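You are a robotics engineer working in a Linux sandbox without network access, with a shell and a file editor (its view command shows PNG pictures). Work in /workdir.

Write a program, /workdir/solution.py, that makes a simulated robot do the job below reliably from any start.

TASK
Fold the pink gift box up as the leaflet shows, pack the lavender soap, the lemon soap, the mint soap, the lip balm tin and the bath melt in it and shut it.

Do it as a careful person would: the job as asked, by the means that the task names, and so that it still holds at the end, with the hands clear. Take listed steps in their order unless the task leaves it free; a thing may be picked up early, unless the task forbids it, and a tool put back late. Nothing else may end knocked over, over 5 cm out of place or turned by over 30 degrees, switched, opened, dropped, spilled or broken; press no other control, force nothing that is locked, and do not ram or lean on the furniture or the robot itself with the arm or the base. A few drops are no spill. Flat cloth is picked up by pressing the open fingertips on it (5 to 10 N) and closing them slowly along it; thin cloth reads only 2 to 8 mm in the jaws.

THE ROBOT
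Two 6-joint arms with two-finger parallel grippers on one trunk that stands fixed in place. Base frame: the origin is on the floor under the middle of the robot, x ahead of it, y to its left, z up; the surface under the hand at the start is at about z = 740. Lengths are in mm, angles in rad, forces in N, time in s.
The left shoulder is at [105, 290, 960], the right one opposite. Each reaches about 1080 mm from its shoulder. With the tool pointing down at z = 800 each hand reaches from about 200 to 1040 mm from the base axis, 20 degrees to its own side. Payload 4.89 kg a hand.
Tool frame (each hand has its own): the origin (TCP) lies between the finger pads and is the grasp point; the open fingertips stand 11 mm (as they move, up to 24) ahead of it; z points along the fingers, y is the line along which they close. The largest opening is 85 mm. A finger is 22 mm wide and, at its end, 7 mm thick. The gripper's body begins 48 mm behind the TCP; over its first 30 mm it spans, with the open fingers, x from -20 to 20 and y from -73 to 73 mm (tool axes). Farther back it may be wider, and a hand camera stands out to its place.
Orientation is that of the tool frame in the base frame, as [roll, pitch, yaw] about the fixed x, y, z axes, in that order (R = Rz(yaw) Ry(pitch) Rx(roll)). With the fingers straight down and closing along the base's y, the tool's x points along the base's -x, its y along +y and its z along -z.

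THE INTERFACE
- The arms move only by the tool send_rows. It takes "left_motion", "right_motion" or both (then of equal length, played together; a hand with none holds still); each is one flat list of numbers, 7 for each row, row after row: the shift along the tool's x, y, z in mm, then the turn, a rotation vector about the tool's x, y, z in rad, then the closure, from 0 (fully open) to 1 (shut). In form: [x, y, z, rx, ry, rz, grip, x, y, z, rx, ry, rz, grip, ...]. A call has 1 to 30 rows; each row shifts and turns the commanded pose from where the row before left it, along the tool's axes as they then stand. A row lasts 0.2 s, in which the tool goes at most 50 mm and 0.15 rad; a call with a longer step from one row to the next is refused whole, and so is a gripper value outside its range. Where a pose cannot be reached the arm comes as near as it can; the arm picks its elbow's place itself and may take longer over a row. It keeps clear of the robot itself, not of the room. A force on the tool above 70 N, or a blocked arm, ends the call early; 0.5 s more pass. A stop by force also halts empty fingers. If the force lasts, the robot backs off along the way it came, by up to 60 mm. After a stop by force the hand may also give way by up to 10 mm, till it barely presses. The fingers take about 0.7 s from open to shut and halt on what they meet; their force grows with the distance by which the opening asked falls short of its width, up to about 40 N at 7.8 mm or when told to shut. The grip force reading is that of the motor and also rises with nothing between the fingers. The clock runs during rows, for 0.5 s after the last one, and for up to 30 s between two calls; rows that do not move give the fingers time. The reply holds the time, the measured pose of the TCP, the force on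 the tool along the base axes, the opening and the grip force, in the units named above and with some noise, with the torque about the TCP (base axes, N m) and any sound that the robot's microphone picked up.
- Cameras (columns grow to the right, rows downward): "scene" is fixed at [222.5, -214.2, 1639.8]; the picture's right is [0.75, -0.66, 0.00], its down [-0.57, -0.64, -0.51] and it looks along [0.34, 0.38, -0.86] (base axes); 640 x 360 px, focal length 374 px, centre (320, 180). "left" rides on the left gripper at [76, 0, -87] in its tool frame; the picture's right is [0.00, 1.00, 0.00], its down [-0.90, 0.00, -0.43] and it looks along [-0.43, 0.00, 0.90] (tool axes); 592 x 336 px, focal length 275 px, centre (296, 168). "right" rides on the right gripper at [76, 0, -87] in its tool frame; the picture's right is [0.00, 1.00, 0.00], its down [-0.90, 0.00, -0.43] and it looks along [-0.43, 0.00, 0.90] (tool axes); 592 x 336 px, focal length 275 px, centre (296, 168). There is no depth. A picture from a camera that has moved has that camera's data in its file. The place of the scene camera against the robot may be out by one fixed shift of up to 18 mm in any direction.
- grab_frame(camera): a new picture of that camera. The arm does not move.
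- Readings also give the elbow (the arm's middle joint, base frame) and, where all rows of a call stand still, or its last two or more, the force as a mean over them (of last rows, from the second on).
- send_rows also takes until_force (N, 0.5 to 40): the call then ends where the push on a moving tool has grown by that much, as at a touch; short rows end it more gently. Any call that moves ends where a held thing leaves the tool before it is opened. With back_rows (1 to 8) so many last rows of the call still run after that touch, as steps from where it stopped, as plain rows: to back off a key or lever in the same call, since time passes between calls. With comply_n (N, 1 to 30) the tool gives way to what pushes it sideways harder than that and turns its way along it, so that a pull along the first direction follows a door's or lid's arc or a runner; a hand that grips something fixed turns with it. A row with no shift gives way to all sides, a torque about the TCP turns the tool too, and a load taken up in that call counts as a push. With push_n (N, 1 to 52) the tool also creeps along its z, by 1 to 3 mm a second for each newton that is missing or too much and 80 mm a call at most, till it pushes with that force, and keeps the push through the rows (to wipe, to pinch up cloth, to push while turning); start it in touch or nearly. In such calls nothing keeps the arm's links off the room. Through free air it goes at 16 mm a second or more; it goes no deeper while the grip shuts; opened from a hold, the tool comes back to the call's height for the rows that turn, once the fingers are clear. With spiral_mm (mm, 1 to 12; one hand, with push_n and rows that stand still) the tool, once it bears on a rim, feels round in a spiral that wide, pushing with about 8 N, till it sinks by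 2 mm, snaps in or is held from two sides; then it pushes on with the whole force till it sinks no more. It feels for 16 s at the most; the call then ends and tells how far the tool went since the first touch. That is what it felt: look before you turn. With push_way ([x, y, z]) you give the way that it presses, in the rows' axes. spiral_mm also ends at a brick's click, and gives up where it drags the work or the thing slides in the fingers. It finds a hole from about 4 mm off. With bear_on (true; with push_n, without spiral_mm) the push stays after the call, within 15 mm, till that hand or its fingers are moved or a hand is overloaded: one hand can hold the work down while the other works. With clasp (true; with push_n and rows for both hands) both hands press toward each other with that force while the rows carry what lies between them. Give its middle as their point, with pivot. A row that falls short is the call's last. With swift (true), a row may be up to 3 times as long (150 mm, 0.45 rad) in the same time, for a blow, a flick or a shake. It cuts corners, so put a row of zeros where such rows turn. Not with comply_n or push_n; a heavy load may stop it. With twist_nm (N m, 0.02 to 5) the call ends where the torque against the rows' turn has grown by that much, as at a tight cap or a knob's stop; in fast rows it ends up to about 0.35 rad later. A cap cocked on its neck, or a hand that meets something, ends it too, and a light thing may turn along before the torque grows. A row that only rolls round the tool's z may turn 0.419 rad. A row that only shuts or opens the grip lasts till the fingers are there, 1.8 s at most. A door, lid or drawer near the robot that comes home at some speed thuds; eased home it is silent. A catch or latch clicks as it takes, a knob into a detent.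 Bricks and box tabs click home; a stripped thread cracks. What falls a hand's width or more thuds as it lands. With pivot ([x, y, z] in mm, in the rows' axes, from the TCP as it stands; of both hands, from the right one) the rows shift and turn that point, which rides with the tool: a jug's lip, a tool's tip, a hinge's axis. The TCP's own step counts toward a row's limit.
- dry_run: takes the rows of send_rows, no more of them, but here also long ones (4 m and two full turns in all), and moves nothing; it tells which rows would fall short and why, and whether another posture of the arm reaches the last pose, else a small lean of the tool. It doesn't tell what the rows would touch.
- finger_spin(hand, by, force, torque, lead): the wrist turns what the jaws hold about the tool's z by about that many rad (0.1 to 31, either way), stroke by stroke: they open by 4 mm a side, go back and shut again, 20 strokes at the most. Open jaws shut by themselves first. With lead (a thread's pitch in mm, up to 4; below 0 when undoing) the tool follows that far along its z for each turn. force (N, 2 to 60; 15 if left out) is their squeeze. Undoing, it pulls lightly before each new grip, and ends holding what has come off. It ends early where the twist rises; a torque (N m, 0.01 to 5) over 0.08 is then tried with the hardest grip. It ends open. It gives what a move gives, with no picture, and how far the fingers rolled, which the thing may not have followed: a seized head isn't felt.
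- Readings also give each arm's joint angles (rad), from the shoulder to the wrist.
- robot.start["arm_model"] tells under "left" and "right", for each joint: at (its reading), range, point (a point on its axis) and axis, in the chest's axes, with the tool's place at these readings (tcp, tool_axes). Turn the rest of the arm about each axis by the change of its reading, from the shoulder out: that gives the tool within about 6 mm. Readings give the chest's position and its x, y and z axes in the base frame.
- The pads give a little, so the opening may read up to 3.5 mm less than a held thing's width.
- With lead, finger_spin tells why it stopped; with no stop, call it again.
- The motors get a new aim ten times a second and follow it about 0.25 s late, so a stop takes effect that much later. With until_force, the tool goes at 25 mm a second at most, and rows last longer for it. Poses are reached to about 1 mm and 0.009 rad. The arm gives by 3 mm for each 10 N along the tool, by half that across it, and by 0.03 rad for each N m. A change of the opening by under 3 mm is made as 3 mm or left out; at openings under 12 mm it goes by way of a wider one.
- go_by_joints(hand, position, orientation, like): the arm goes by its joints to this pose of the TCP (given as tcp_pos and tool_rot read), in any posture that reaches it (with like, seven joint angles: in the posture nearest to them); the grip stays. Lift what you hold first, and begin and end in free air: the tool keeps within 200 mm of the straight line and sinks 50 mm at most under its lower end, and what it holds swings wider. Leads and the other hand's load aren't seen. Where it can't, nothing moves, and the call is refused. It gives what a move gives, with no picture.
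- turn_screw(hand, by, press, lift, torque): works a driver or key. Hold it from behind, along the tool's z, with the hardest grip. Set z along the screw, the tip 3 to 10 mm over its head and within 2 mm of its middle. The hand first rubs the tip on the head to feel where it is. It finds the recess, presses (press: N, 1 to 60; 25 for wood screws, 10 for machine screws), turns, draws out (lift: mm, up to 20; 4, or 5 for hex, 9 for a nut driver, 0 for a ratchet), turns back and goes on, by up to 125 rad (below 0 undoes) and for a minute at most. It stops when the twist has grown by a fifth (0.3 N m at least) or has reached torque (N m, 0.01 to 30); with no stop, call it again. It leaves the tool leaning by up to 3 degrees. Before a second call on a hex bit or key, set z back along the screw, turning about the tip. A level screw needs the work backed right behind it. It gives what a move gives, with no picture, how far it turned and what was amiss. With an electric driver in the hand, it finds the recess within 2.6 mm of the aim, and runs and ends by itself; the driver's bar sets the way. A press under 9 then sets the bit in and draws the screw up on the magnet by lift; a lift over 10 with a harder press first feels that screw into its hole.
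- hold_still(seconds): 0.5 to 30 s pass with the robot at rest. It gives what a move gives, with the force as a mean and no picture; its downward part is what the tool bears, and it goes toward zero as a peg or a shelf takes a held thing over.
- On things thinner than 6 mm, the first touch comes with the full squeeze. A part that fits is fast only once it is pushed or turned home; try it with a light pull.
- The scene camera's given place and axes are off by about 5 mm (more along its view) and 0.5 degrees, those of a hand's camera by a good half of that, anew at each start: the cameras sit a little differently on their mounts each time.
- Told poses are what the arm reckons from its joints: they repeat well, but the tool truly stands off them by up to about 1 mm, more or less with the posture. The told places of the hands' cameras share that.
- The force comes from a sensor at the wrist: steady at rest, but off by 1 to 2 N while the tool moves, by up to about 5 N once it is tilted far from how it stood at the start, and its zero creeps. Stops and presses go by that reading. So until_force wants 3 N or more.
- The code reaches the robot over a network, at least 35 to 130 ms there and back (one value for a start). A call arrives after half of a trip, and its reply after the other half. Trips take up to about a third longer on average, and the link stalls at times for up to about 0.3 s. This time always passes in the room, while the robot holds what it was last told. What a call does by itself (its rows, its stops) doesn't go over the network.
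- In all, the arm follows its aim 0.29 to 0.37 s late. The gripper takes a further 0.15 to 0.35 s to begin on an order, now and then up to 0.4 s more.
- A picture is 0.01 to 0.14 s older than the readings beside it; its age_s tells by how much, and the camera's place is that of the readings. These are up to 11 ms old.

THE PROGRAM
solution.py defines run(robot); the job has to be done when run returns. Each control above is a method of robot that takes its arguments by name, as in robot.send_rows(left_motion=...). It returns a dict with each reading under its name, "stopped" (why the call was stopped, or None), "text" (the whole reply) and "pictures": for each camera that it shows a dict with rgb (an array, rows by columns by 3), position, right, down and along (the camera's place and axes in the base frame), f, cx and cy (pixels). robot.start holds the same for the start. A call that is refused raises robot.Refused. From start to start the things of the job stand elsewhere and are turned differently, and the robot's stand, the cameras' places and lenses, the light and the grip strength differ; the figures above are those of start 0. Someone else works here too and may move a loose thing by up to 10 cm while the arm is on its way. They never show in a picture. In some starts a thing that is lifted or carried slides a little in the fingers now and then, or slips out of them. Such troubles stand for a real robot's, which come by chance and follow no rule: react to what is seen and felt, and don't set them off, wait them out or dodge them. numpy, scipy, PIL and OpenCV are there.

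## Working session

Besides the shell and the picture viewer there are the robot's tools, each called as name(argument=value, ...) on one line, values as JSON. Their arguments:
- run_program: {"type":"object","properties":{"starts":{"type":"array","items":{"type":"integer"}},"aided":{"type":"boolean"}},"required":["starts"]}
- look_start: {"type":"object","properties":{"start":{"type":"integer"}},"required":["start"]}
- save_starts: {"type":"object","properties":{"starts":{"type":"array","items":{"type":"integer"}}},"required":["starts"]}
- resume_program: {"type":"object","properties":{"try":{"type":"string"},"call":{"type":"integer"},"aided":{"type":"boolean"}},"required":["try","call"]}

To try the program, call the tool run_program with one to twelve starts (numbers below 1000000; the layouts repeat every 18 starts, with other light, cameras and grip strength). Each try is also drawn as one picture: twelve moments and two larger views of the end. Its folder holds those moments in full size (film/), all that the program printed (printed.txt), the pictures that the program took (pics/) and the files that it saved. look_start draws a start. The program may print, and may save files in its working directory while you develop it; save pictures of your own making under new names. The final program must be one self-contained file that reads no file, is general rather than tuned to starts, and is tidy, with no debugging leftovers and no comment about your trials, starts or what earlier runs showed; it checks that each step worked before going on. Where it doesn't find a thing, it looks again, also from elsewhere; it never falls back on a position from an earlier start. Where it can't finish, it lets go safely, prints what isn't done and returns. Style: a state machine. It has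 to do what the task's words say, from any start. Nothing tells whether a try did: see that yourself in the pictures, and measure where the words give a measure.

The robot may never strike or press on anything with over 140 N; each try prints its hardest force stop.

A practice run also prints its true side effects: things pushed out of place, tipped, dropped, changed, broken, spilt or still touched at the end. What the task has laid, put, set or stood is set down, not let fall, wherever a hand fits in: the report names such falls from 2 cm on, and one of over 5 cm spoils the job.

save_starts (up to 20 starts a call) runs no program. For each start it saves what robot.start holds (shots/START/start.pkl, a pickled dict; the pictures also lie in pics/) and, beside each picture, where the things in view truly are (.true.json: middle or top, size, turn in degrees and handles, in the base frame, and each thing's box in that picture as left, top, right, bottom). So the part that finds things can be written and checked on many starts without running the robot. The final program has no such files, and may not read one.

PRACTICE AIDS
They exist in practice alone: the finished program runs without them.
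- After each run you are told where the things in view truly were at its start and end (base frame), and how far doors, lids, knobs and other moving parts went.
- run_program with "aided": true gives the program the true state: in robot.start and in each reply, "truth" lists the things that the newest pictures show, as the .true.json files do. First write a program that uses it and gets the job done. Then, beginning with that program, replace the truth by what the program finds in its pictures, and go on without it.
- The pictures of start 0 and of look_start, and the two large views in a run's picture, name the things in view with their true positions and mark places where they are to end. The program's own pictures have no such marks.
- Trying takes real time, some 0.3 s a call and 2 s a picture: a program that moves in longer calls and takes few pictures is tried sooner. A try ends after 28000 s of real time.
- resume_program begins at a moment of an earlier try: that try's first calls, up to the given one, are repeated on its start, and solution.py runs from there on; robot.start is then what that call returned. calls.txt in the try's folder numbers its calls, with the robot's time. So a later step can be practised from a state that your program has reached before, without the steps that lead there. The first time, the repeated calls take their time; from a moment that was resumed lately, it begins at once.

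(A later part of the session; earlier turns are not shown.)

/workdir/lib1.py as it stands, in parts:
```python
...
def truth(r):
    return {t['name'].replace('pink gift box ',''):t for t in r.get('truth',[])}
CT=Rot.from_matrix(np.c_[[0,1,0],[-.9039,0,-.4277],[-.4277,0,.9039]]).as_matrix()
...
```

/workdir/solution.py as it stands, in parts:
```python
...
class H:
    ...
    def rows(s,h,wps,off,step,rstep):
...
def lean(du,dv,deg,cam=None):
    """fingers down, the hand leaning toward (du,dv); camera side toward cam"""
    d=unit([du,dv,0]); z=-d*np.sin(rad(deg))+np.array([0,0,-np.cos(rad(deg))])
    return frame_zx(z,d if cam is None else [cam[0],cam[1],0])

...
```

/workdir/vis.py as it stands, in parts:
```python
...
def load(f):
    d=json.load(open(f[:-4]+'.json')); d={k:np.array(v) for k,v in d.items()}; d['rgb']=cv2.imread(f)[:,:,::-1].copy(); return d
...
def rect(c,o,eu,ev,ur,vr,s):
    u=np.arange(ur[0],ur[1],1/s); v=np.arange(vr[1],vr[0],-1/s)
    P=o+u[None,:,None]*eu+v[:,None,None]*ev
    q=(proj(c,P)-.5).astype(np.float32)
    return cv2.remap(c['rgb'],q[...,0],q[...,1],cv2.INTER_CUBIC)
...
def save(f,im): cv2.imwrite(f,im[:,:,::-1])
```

View /workdir/v/a.png

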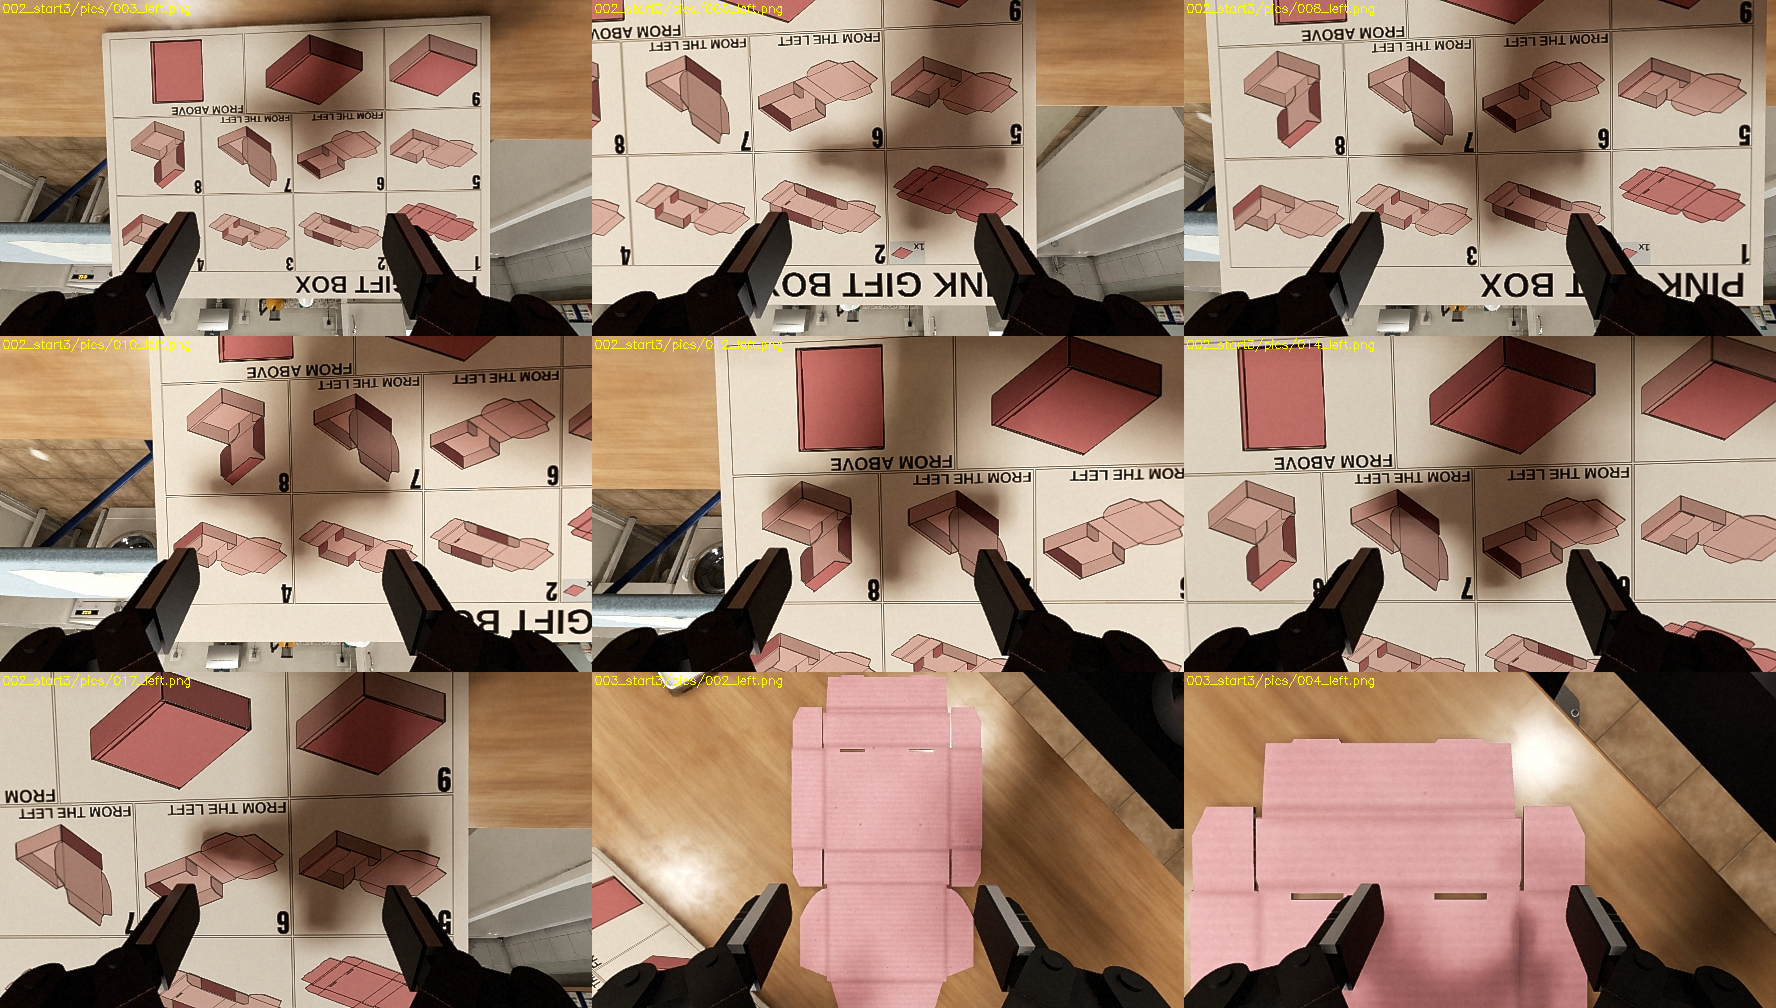

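```bash
cd /workdir && cat > lay.py <<'E'
import json,glob,numpy as np,cv2
from vis import *
ims=[]
for s in range(18):
    T={}
    for f in glob.glob(f'shots/{s}/pics/*.true.json'):
        for t in json.load(open(f))['things']: T[t['name']]=t
    c=load(f'shots/{s}/pics/000_scene.png')
    im=rect(c,np.array([0,0,740.]),np.array([0,-1.,0]),np.array([1.,0,0]),(-850,500),(100,1050),.27)
    P=lambda x,y:(int((-y+850)*.27),int((1050-x)*.27))
    for x in range(200,1001,100): cv2.line(im,P(x,850),P(x,820),(255,255,0),1)
    b=T['pink gift box']; tr=[t for k,t in T.items() if 'tray' in k]
    oth={k:(t.get('centre'),t.get('yaw')) for k,t in T.items() if not any(w in k for w in('gift box','soap','balm','melt'))}
    print(s,b['centre'][:2],b['yaw'],oth)
    cv2.putText(im,str(s),(5,20),0,.7,(0,255,0),2)
    ims.append(im)
M=np.vstack([np.hstack(ims[i:i+5]+[ims[0]*0]*(5-len(ims[i:i+5]))) for i in range(0,18,5)])
save('v/a.png',M)
E
python3 lay.py
```

```text
0 [579.0, 308.0] -38.0 {'white treat tray': ([544.0, -43.0, 747.0], 123.0)}
1 [439.0, 111.0] -75.0 {'yellow towel': ([574.0, -474.0, 765.0], None), 'small towel tub': ([600.0, -475.0, 762.0], -90.0)}
2 [477.0, 178.0] -69.0 {'yellow towel': ([624.0, -524.0, 765.0], None), 'small towel tub': ([650.0, -525.0, 762.0], -90.0)}
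3 [440.0, 228.0] -44.0 {'yellow towel': ([574.0, -474.0, 765.0], None), 'small towel tub': ([600.0, -475.0, 762.0], -90.0)}
4 [446.0, 214.0] -78.0 {}
5 [490.0, 186.0] -117.0 {'white treat tray': ([572.0, -115.0, 747.0], -139.0)}
6 [477.0, 114.0] 19.0 {'yellow towel': ([674.0, -474.0, 765.0], None), 'small towel tub': ([700.0, -475.0, 762.0], -90.0)}
7 [514.0, 164.0] -2.0 {'white treat tray': ([494.0, -244.0, 747.0], 84.0), 'yellow towel': ([624.0, -524.0, 765.0], None), 'small towel tub': ([650.0, -525.0, 762.0], -90.0)}
8 [531.0, 132.0] -97.0 {}
9 [454.0, 233.0] 14.0 {'yellow towel': ([624.0, -374.0, 765.0], None), 'small towel tub': ([650.0, -375.0, 762.0], -90.0), 'white treat tray': ([418.0, -79.0, 747.0], -72.0)}
10 [452.0, 177.0] -30.0 {'yellow towel': ([624.0, -524.0, 765.0], None), 'small towel tub': ([650.0, -525.0, 762.0], -90.0)}
11 [453.0, 192.0] -105.0 {'yellow towel': ([624.0, -424.0, 765.0], None), 'small towel tub': ([650.0, -425.0, 762.0], -90.0), 'white treat tray': ([444.0, -154.0, 747.0], -153.0)}
12 [472.0, 88.0] -54.0 {'yellow towel': ([574.0, -524.0, 765.0], None), 'small towel tub': ([600.0, -525.0, 762.0], -90.0)}
13 [447.0, 172.0] -64.0 {'yellow towel': ([624.0, -424.0, 765.0], None), 'small towel tub': ([650.0, -425.0, 762.0], -90.0), 'white treat tray': ([453.0, -121.0, 747.0], 144.0)}
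14 [480.0, 222.0] -107.0 {'white treat tray': ([412.0, -62.0, 747.0], -75.0), 'yellow towel': ([624.0, -424.0, 765.0], None)}
15 [559.0, 80.0] -77.0 {'yellow towel': ([674.0, -474.0, 765.0], None)}
16 [451.0, 358.0] -82.0 {}
17 [464.0, 258.0] -29.0 {'white treat tray': ([481.0, -200.0, 747.0], 62.0)}
```

View /workdir/v/a.png

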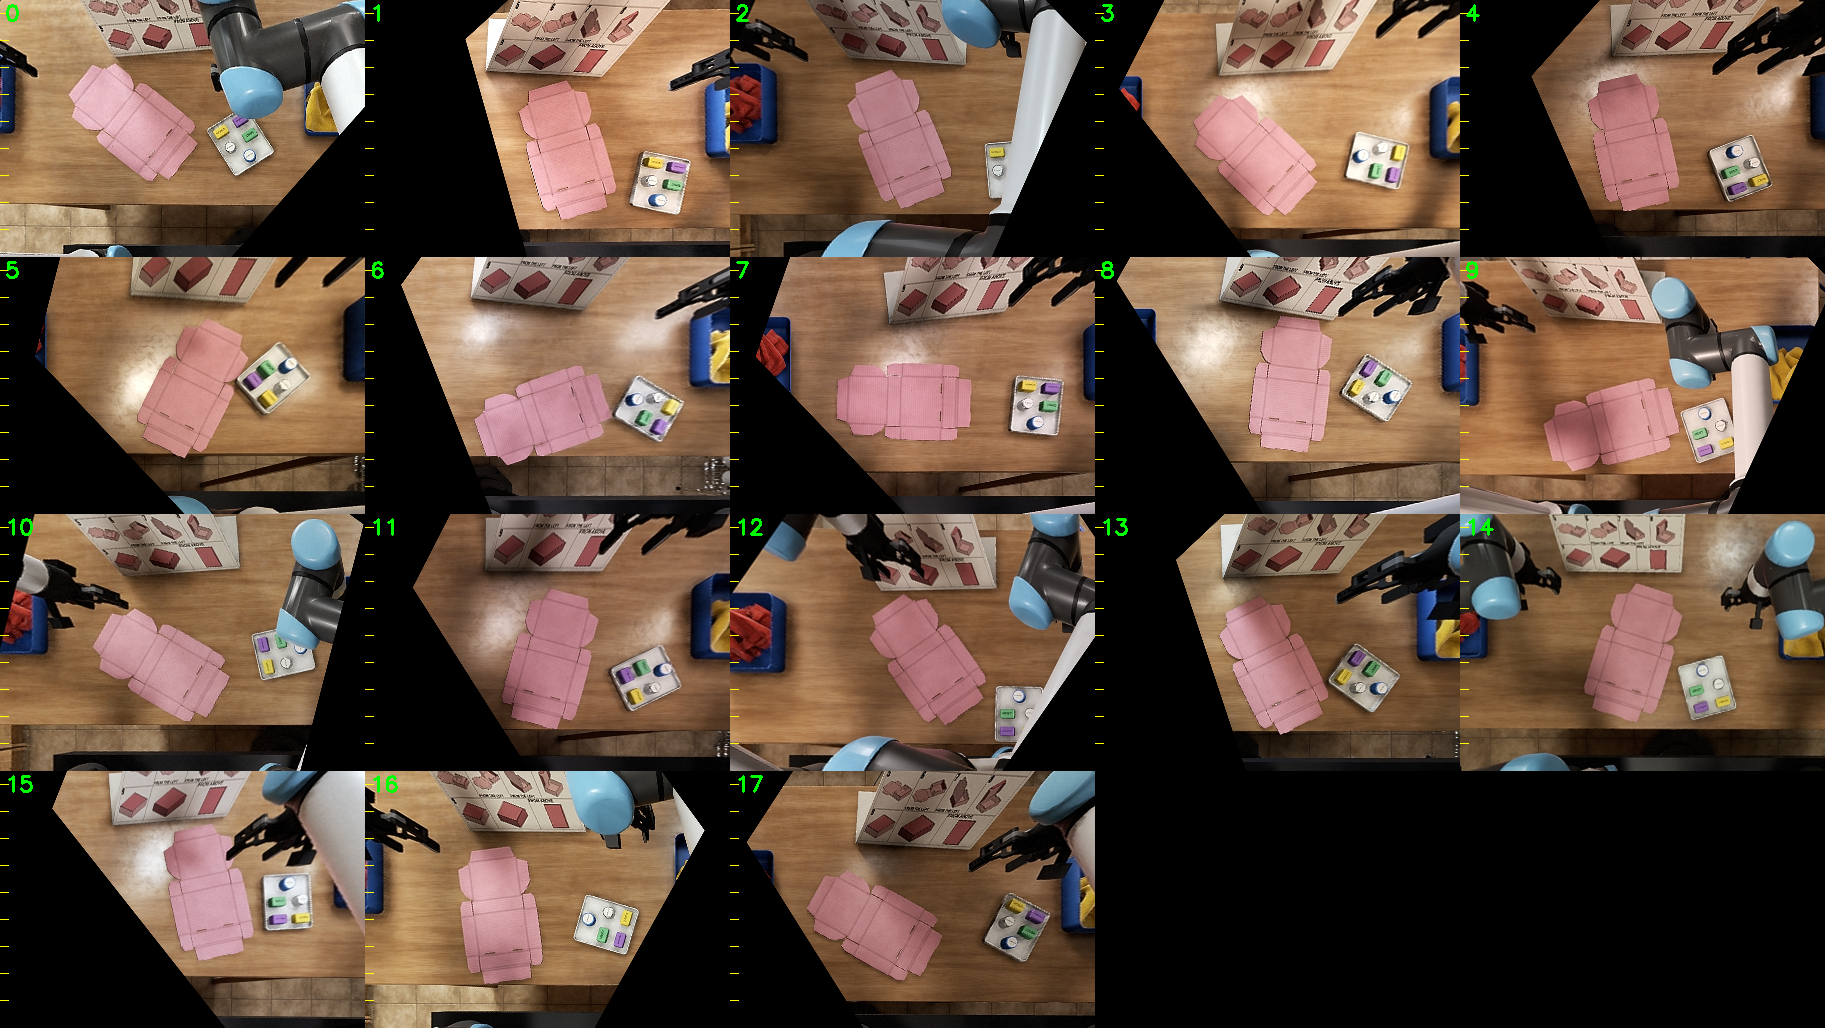

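```bash
cd /workdir && cat > lib2.py <<'E'
import numpy as np, cv2, pickle
from scipy.spatial.transform import Rotation as Rot
np.set_printoptions(precision=1,suppress=True,linewidth=200)
rad=np.radians; deg=np.degrees
def sin(a): return np.sin(rad(a))
def cos(a): return np.cos(rad(a))
def V(*a): return np.array(a,float)
def Rz(a): return Rot.from_euler('z',a,degrees=True).as_matrix()
UP=V(0,0,1); DOWN=np.diag([1.,-1,-1])
def att(spin,lean):
    return Rot.from_rotvec(rad(V(-lean[1],lean[0],0))).as_matrix()@Rz(spin)@DOWN
def unatt(R,low):
    b=-R[:,2]; s=np.hypot(b[0],b[1]); lean=b[:2]/max(s,1e-9)*deg(np.arctan2(s,b[2]))
    x=(att(0,lean)@DOWN).T@R[:,0]
    return (deg(np.arctan2(x[1],x[0]))-low)%360+low,lean
def truth(r):
    return {t['name'].replace('pink gift box ',''):t for t in r.get('truth',[])}
LOW={'left':-8,'right':48}
OTHER={'left':'right','right':'left'}
TIP=(0,0,24)
def W(p=None,spin=None,lean=None,grip=None): return (p,spin,lean,grip)
class H:
    def __init__(s,robot):
        s.r=robot; s.last=robot.start; s.verbose=True; s.T={}
        s.g={h:(1. if s.last[h+'_width']<3 else max(0,1-s.last[h+'_width']/85)) for h in('left','right')}
        s.cmd={h:s.meas(h) for h in s.g}
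        s.o=np.zeros(3); s.B=np.eye(3); s.yaw=0; s.n=0
    def setbox(s,c=None,yaw=None):
        if c is None:
            t=truth(s.last)['pink gift box']; c=t['centre']; yaw=t['yaw']
        s.o=np.array([c[0],c[1],740.]); s.B=Rz(yaw); s.yaw=yaw
    def meas(s,h):
        return np.array(s.last[h+'_tcp_pos'],float),Rot.from_euler('xyz',s.last[h+'_tool_rot']).as_matrix()
    def pt(s,h,off=TIP):
        p,R=s.meas(h); return s.B.T@(p+R@off-s.o)
    def F(s,h): return s.B.T@s.last[h+'_ft_force']
    def path(s,h,wps,off,step,rstep):
        p,R=s.cmd[h]; g=s.g[h]; off=np.asarray(off,float); out=[]
        q=s.B.T@(p+R@off-s.o); sp,le=unatt(s.B.T@R,LOW[h]-s.yaw)
        for q1,sp1,le1,g1 in wps:
            q1=q if q1 is None else V(*q1); sp1=sp if sp1 is None else (sp1-LOW[h]+s.yaw)%360+LOW[h]-s.yaw
            le1=le if le1 is None else V(*le1); g=g if g1 is None else g1
            turn=rad(abs(sp1-sp)+np.linalg.norm(le1-le))
            n=max(1,int(np.ceil(max(np.linalg.norm(q1-q)/step,turn/rstep,(np.linalg.norm(q1-q)+turn*np.linalg.norm(off))/48))))
            for t in np.arange(1,n+1)/n:
                Rn=s.B@att(sp+(sp1-sp)*t,le+(le1-le)*t); out.append((s.o+s.B@(q+(q1-q)*t)-Rn@off,Rn,g))
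            q,sp,le=q1,sp1,le1
        return out
    def play(s,paths,tag='',free=False,off=TIP,**kw):
        n=max(map(len,paths.values())); rows={}
        for h,P in paths.items():
            P=P+[P[-1]]*(n-len(P)); p,R=s.cmd[h]; rows[h]=[]
            for pn,Rn,g in P:
                rows[h].append([*(R.T@(pn-p)),*Rot.from_matrix(R.T@Rn).as_rotvec(),g]); p,R=pn,Rn
        for i in range(0,n,30):
            s.last=s.r.send_rows(**{h+'_motion':[float(x) for r in rows[h][i:i+30] for x in r] for h in rows},**kw); s.n+=1
            if s.last['stopped']: break
        for h,P in paths.items():
            p,R,s.g[h]=P[-1]; m=s.meas(h)
            if s.last['stopped'] or 'push_n' in kw: s.cmd[h]=(m[0],R if np.allclose(R,s.cmd[h][1],atol=1e-6) else m[1])
            else: s.cmd[h]=(m[0] if free else p,R)
            s.log(h,p,R,off,tag)
        if s.last['stopped'] and 'changed by as much' not in s.last['stopped']: raise RuntimeError(s.last['stopped'])
        return s.last
    def go(s,h,wps,off=TIP,step=45,rstep=.14,**kw):
        return s.play({h:s.path(h,wps,off,step,rstep)},off=off,**kw)
    def both(s,L,R,off=TIP,step=45,rstep=.14,**kw):
        return s.play({'left':s.path('left',L,off,step,rstep),'right':s.path('right',R,off,step,rstep)},off=off,**kw)
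    def log(s,h,p,R,off,tag):
        m=s.meas(h)
        extra=[l for l in s.last['text'].split('\n') if not l.startswith(('time_s','left_','right_','chest','truth','left joints','right joints'))]
        extra=['TOUCH' if 'changed by as much' in e else e[:200] for e in extra]
        f=lambda v:'('+' '.join('%.1f'%x for x in v)+')'
        g=lambda v:'('+' '.join('%.0f'%x for x in v)+')'
        if tag!='' or [e for e in extra if e!='TOUCH' and 'push' not in e]:
            print('#%d'%s.n,tag,h[0],f(s.pt(h,off)),'F'+f(s.F(h)),'O'+g(s.F(OTHER[h])),*(['w%.1f/%.0f'%(s.last[h+'_width'],s.last[h+'_finger_force'])] if s.g[h]<1 else []),s.ang(),*extra)
    def ang(s):
        T=truth(s.last); b=T.get('pink gift box'); o=[]
        for k,v in T.items():
            if 'now' in v and abs(v['now']-s.T.get(k,0))>.9:
                o.append(''.join(w[0] for w in k.split())+('d' if k=='lid' else '')+'=%.0f'%v['now']); s.T[k]=v['now']
        if b:
            t=' B%d,%d,%d/%d/%d'%(*b['centre'],b['yaw'],b['tilt'])
            if t!=s.T.get('B'): o.append(t); s.T['B']=t
        return ' '.join(o)
    def pic(s,c):
        r=s.r.grab_frame(camera=c); s.n+=1; s.last={**s.last,**r}; print('#%d'%s.n,'pic',c,s.ang()); return r
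def hold(h,hand,u,v,az,n=45,tilt=30,high=110):
    off=(11,0,24); le=(tilt*cos(az),tilt*sin(az))
    h.go(hand,[W((u,v,high),az,le,1),W((u,v,10))],off=off,free=True)
    h.go(hand,[W((u,v,-5))],until_force=4,step=2,off=off)
    h.go(hand,[W()]*4,off=off,push_n=n,bear_on=True,push_way=[float(x) for x in h.cmd[hand][1].T@[0,0,-1]])
    h.cmd[hand]=(h.cmd[hand][0]-UP*n/3.2*0,h.cmd[hand][1])
def away(h,hand,az,d=120,z=130):
    q=h.pt(hand); h.go(hand,[W((q[0],q[1],90)),W((q[0]+d*cos(az),q[1]+d*sin(az),z))],free=True)
TOE=(-11,0,24)
def pry(h,hand,hinge,az,r,N=28,top=50,flip=False):
    o=(11,0,24) if flip else TOE; e=V(cos(az),sin(az),0); c=V(*hinge,0)
    h.go(hand,[W(c+e*(r+8)+UP*100,az+180*flip,(0,0),1),W(c+e*(r+8)+UP*6)],off=o,free=True)
    h.go(hand,[W(c+e*(r+8)-UP*5)],off=o,until_force=4,step=2)
    z=h.pt(hand,o)[2]
    h.go(hand,[W(c+e*(r+8)+UP*(z+1)),W(c+e*(r-5)+UP*(z+1))],off=o,until_force=4,step=2)
    q=h.pt(hand,o); print('edge %.1f z %.1f'%((q-c)@e-r,z))
    c=c+e*((q-c)@e-r)+UP*(z-.3); i=N/3
    arc=lambda a,i:W(c+(r-i)*(e*cos(a)+UP*sin(a)))
    h.go(hand,[arc(0,0),arc(0,i/2),arc(0,i),W()]+[arc(a,i) for a in range(2,top+1,2)],off=o,tag='pry')
    return c+UP*1.8,e
E
cat > e1.py <<'E'
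def side(h,s,A=124):
    hand='left' if s<0 else 'right'; az=90-90*s
    hold(h,OTHER[hand],-25*s,0,az+180)
    c,e=pry(h,hand,(91.5*s,0),az,48.2)
    z=30; x=lambda A:(z*cos(A)+1.5)/sin(A)
    h.go(hand,[W(c+e*15+UP*z),W(c+e*(x(A)-2)+UP*z),W()],off=TOE,step=6,tag='over')
    h.go(hand,[W(c+e*15+UP*z),W(c+e*15+UP*90)],off=TOE,step=10,tag='rel')
def ear(h,hand,su,sv,A=118,r=42,z=26):
    c=V(91.5*su,73.2*sv,z)
    def at(a,gap=0):
        d=V(-su*sin(a),sv*cos(a),0); n=V(su*cos(a),sv*sin(a),0)
        return W(c+d*r+n*(1.5+gap+11*abs(n[0])+12*abs(n[1])))
    p=at(0,12)[0]
    h.go(hand,[W((p[0],p[1],90),90-90*su,(0,0),1),W(p)],free=True)
    h.go(hand,[at(a) for a in np.linspace(0,A,13)]+[W()],tag='ear')
    p=at(A-50)[0]
    h.go(hand,[at(A-25),at(A-50),W((p[0],p[1],90))],tag='rel')
def run(robot):
    h=H(robot); h.setbox()
    h.both([W((-200,0,200),180,(0,0),1)],[W((200,0,200),0,(0,0),1)])
    side(h,-1)
    away(h,'right',0); h.setbox()
    side(h,1)
    h.setbox()
    ear(h,'right',1,-1); ear(h,'right',1,1)
    away(h,'right',0,60); away(h,'left',180)
    h.setbox(); hold(h,'right',25,0,0)
    ear(h,'left',-1,-1); ear(h,'left',-1,1)
    away(h,'left',180,150); away(h,'right',0,200)
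    h.pic('scene')
E
cat lib2.py e1.py > solution.py
```

```text
(no output)
```

run_program(starts=[2], aided=true)

```text
start 2: the program crashed; ended at 84 s after 32 calls; force stops 1, the hardest at 70 N; side effects: gift box is still touched; picture: runs/016_start2/film.png
truly, at the start (base frame, mm): pink gift box middle [477.0, 178.0, 741.0], turned -69.0 degrees; pink gift box inside top [479.0, 178.0, 743.0], turned -69.0 degrees; lemon soap middle [484.0, -163.0, 753.0], turned 95.0 degrees; lip balm tin middle [418.0, -168.0, 753.0], turned 95.0 degrees; pink gift box lid middle [660.0, 249.0, 741.0], turned to 0.0 degrees (shut 90.0, open 0.0); pink gift box back wall middle [571.0, 214.0, 741.0], turned to -0.0 degrees (shut 90.0, open 0.0); pink gift box right lid wing middle [701.0, 152.0, 741.0], turned to 0.0 degrees (shut 90.0, open 0.0); pink gift box left lid wing middle [624.0, 348.0, 741.0], turned to 0.0 degrees (shut 90.0, open 0.0); pink gift box lid flap middle [745.0, 282.0, 741.0], turned to 0.0 degrees (shut 90.0, open 0.0); pink gift box right back ear middle [613.0, 107.0, 741.0], turned to 0.0 degrees (shut 90.0, open 0.0); pink gift box left back ear middle [528.0, 322.0, 741.0], turned to 0.0 degrees (shut 90.0, open 0.0); yellow towel middle [624.0, -524.0, 765.0], its own corners [[664.0, -465.0, 747.0], [724.0, -597.0, 757.0], [620.0, -567.0, 813.0], [540.0, -465.0, 747.0]], 30% lying open; small towel tub middle [650.0, -525.0, 762.0], turned -90.0 degrees; gift box leaflet middle [914.0, 160.0, 873.0], turned -93.0 degrees; pink gift box right side middle [519.0, 70.0, 741.0], turned to 0.0 degrees (shut 90.0, open 0.0); pink gift box left side middle [435.0, 285.0, 741.0], turned to 0.0 degrees (shut 90.0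, open 0.0)
truly, at the end (base frame, mm): pink gift box middle [481.0, 177.0, 741.0], turned -68.0 degrees; lavender soap middle [491.0, -245.0, 753.0], turned 95.0 degrees; pink gift box inside top [483.0, 177.0, 743.0], turned -68.0 degrees; lemon soap middle [484.0, -163.0, 753.0], turned 95.0 degrees; mint soap middle [427.0, -251.0, 753.0], turned 95.0 degrees; lip balm tin middle [418.0, -168.0, 753.0], turned 95.0 degrees; bath melt middle [360.0, -217.0, 753.0], turned 95.0 degrees; pink gift box left front ear middle [347.0, 237.0, 761.0], turned to -1.5 degrees (shut 90.0, open 0.0); pink gift box right side middle [521.0, 76.0, 760.0], turned to 48.2 degrees (shut 90.0, open 0.0); pink gift box back wall middle [575.0, 214.0, 741.0], turned to 0.0 degrees (shut 90.0, open 0.0); pink gift box front wall middle [388.0, 139.0, 742.0], turned to 0.1 degrees (shut 90.0, open 0.0); pink gift box left side middle [443.0, 274.0, 761.0], turned to 55.2 degrees (shut 90.0, open 0.0); pink gift box right back ear middle [614.0, 113.0, 759.0], turned to -1.5 degrees (shut 90.0, open 0.0); pink gift box wall top middle [362.0, 129.0, 742.0], turned to -0.0 degrees (shut 90.0, open 0.0); pink gift box inner wall middle [337.0, 119.0, 742.0], turned to -0.0 degrees (shut 90.0, open 0.0); pink gift box left back ear middle [536.0, 311.0, 761.0], turned to 0.1 degrees (shut 90.0, open 0.0)
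truly, parts that move: pink gift box lid turns from 90 (shut) to 0 (open) degrees: 0 at the start, 0 to 0 on the way, -0 at the end; pink gift box back wall turns from 90 (shut) to 0 (open) degrees: -0 at the start, -0 to -0 on the way, 0 at the end; pink gift box right lid wing turns from 90 (shut) to 0 (open) degrees: 0 at the start, 0 to 0 on the way, 0 at the end; pink gift box left lid wing turns from 90 (shut) to 0 (open) degrees: 0 at the start, 0 to 0 on the way, 0 at the end; pink gift box lid flap turns from 90 (shut) to 0 (open) degrees: 0 at the start, 0 to 0 on the way, 0 at the end; pink gift box right back ear turns from 90 (shut) to 0 (open) degrees: 0 at the start, -3.2 to 0 on the way, -1.5 at the end; pink gift box left back ear turns from 90 (shut) to 0 (open) degrees: 0 at the start, 0 to 0.1 on the way, 0.1 at the end; pink gift box right side turns from 90 (shut) to 0 (open) degrees: 0 at the start, 0 to 124.2 on the way, 48.2 at the end
edge -0.5 z -0.3
#8 pry l (-122.5 1.3 33.7) F(-23.2 -0.5 15.2) O(9 -9 45) ls=45  B480,175,741/-69/0
#9 over l (-71.3 0.7 30.8) F(-4.6 0.5 0.0) O(8 -10 46) ls=122
#10 rel l (-105.2 -0.1 91.7) F(-0.4 -0.5 -0.4) O(8 -9 45) ls=62  B480,175,741/-68/0
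edge -0.7 z -0.3
#18 pry r (123.1 1.4 34.8) F(20.4 -1.3 14.7) O(-8 -6 46) rs=46  B480,177,741/-68/0
#19 over r (71.2 0.4 30.6) F(4.9 0.1 0.5) O(-7 -5 47) rs=124
#20 rel r (105.7 0.0 91.2) F(0.5 0.1 -0.1) O(-7 -5 47) rs=63
#22 ear r (46.7 -68.0 26.1) F(0.1 -0.4 0.5) O(-6 -5 44) rfe=-2 rs=48
#23 rel r (59.0 -104.0 90.1) F(0.1 0.3 -0.1) O(-6 -5 45) 
#25 ear r (46.2 68.5 26.0) F(-0.1 0.8 0.3) O(-5 -5 44) rbe=-2  B481,177,741/-68/0
#26 rel r (58.7 103.7 90.2) F(0.0 0.3 0.1) O(-5 -5 44) 
#32  l (-118.5 -115.4 39.7) F(0.7 0.4 0.2) O(1 -1 4) lfe=-2 ls=55 stops so far: 1, the hardest at 70 N stopped in row 6 (left hand): the force on the tool passed its limit at 70 N (the readings are from after the stop); the commanded pose is now the measured one
Traceback (most recent call last):
  File "solution.py", line 135, in run
    ear(h,'left',-1,-1); ear(h,'left',-1,1)
    ~~~^^^^^^^^^^^^^^^^
  File "solution.py", line 121, in ear
    h.go(hand,[W((p[0],p[1],90),90-90*su,(0,0),1),W(p)],free=True)
    ~~~~^^^^^^^^^^^^^^^^^^^^^^^^^^^^^^^^^^^^^^^^^^^^^^^^^^^^^^^^^^
  File "solution.py", line 66, in go
    return s.play({h:s.path(h,wps,off,step,rstep)},off=off,**kw)
           ~~~~~~^^^^^^^^^^^^^^^^^^^^^^^^^^^^^^^^^^^^^^^^^^^^^^^
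  File "solution.py", line 63, in play
    if s.last['stopped'] and 'changed by as much' not in s.last['stopped']: raise RuntimeError(s.last['stopped'])
                                                                            ^^^^^^^^^^^^^^^^^^^^^^^^^^^^^^^^^^^^^
RuntimeError: stopped in row 6 (left hand): the force on the tool passed its limit at 70 N (the readings are from after the stop); the commanded pose is now the measured one
```

View /workdir/runs/016_start2/film.png

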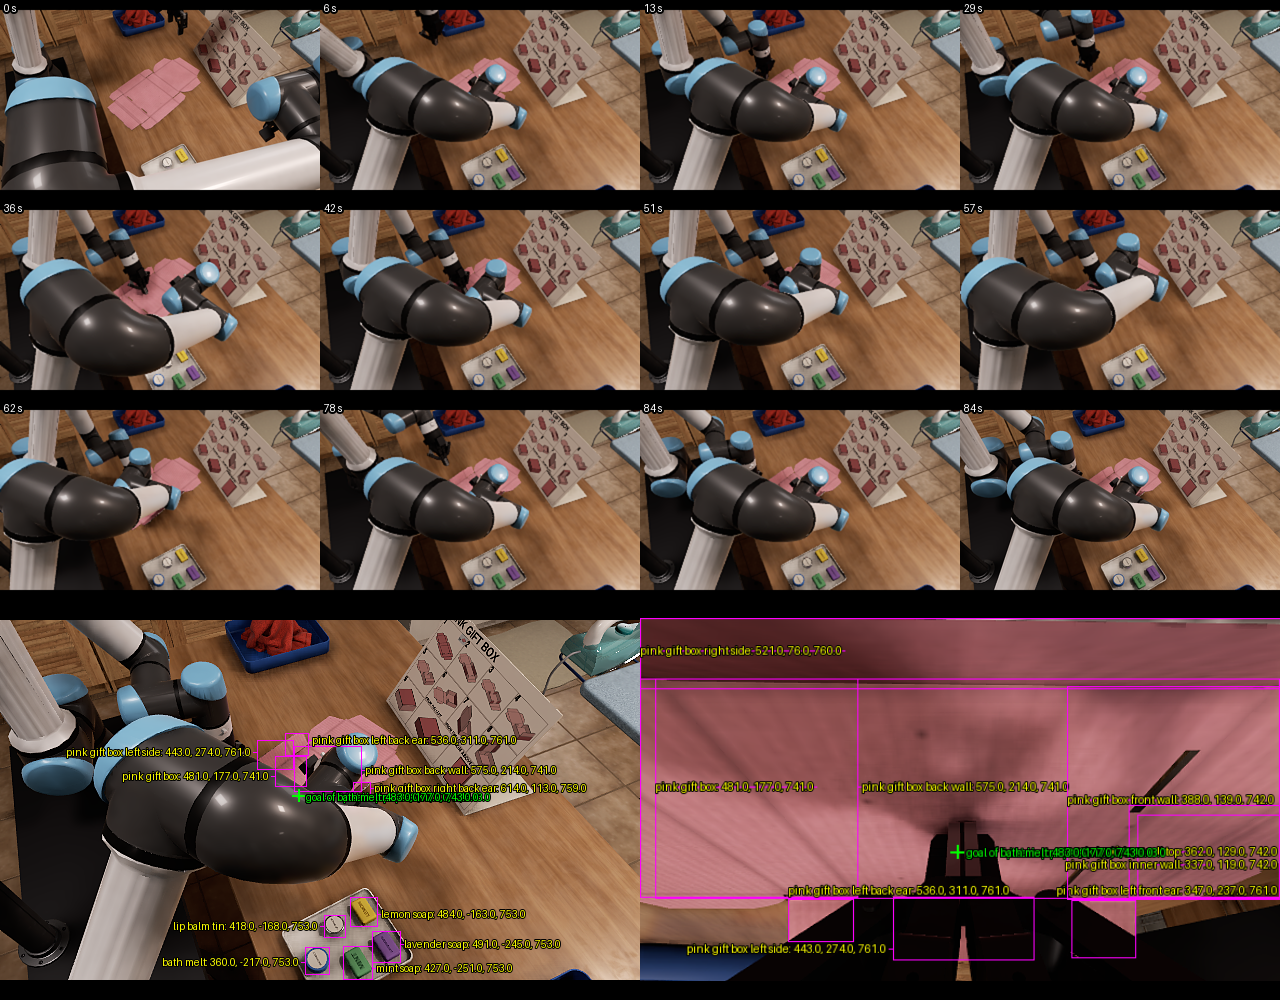

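```bash
cd /workdir && sed -i "s/print('#%d'%s.n,tag,h\[0\]/print('#%d %.0fs %.0fr'%(s.n,s.last['time_s'],time.time()-T0),tag,h[0]/; s/^import numpy as np, cv2, pickle/import numpy as np, cv2, pickle, time\nT0=time.time()/" lib2.py && cat > e2.py <<'E'
def run(robot):
    h=H(robot); h.setbox(); yaw=h.yaw
    h.both([W((-150,0,120),180,(0,0),1)],[W((60,0,120),0,(30,0),1)],tag='up')
    hold(h,'right',25,0,0,high=40)
    c,e=pry(h,'left',(-91.5,0),180,48.2)
    def at(a,r=36): return W(c+r*(e*cos(a)+UP*sin(a))+1.5*(e*sin(a)-UP*cos(a)))
    def go(w,tag,**k): h.go('left',w,off=TOE,tag=tag,step=8,**k)
    def push(A,a0=70): go([at(a) for a in np.linspace(a0,A,int(abs(A-a0)/12)+2)]+[W()]*2,'A%d'%A)
    def rel(A,to=50): go([at(a) for a in np.linspace(A,to,int(abs(A-to)/15)+2)]+[W()],'rel')
    def wait(t): go([W()]*int(t*5),'wait')
    if yaw==-69:
        push(127); wait(3); wait(6); wait(6); rel(127); wait(5)
    elif yaw==-78:
        for k in range(2): push(127); rel(127)
        push(127)
        for a in (112,97,82): go([at(a)]+[W()]*3,'a%d'%a)
        rel(82); push(142); rel(142)
    else:
        push(160); rel(160,60); push(178); rel(178,60); wait(3)
E
cat lib2.py e2.py > solution.py
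```

```text
(no output)
```

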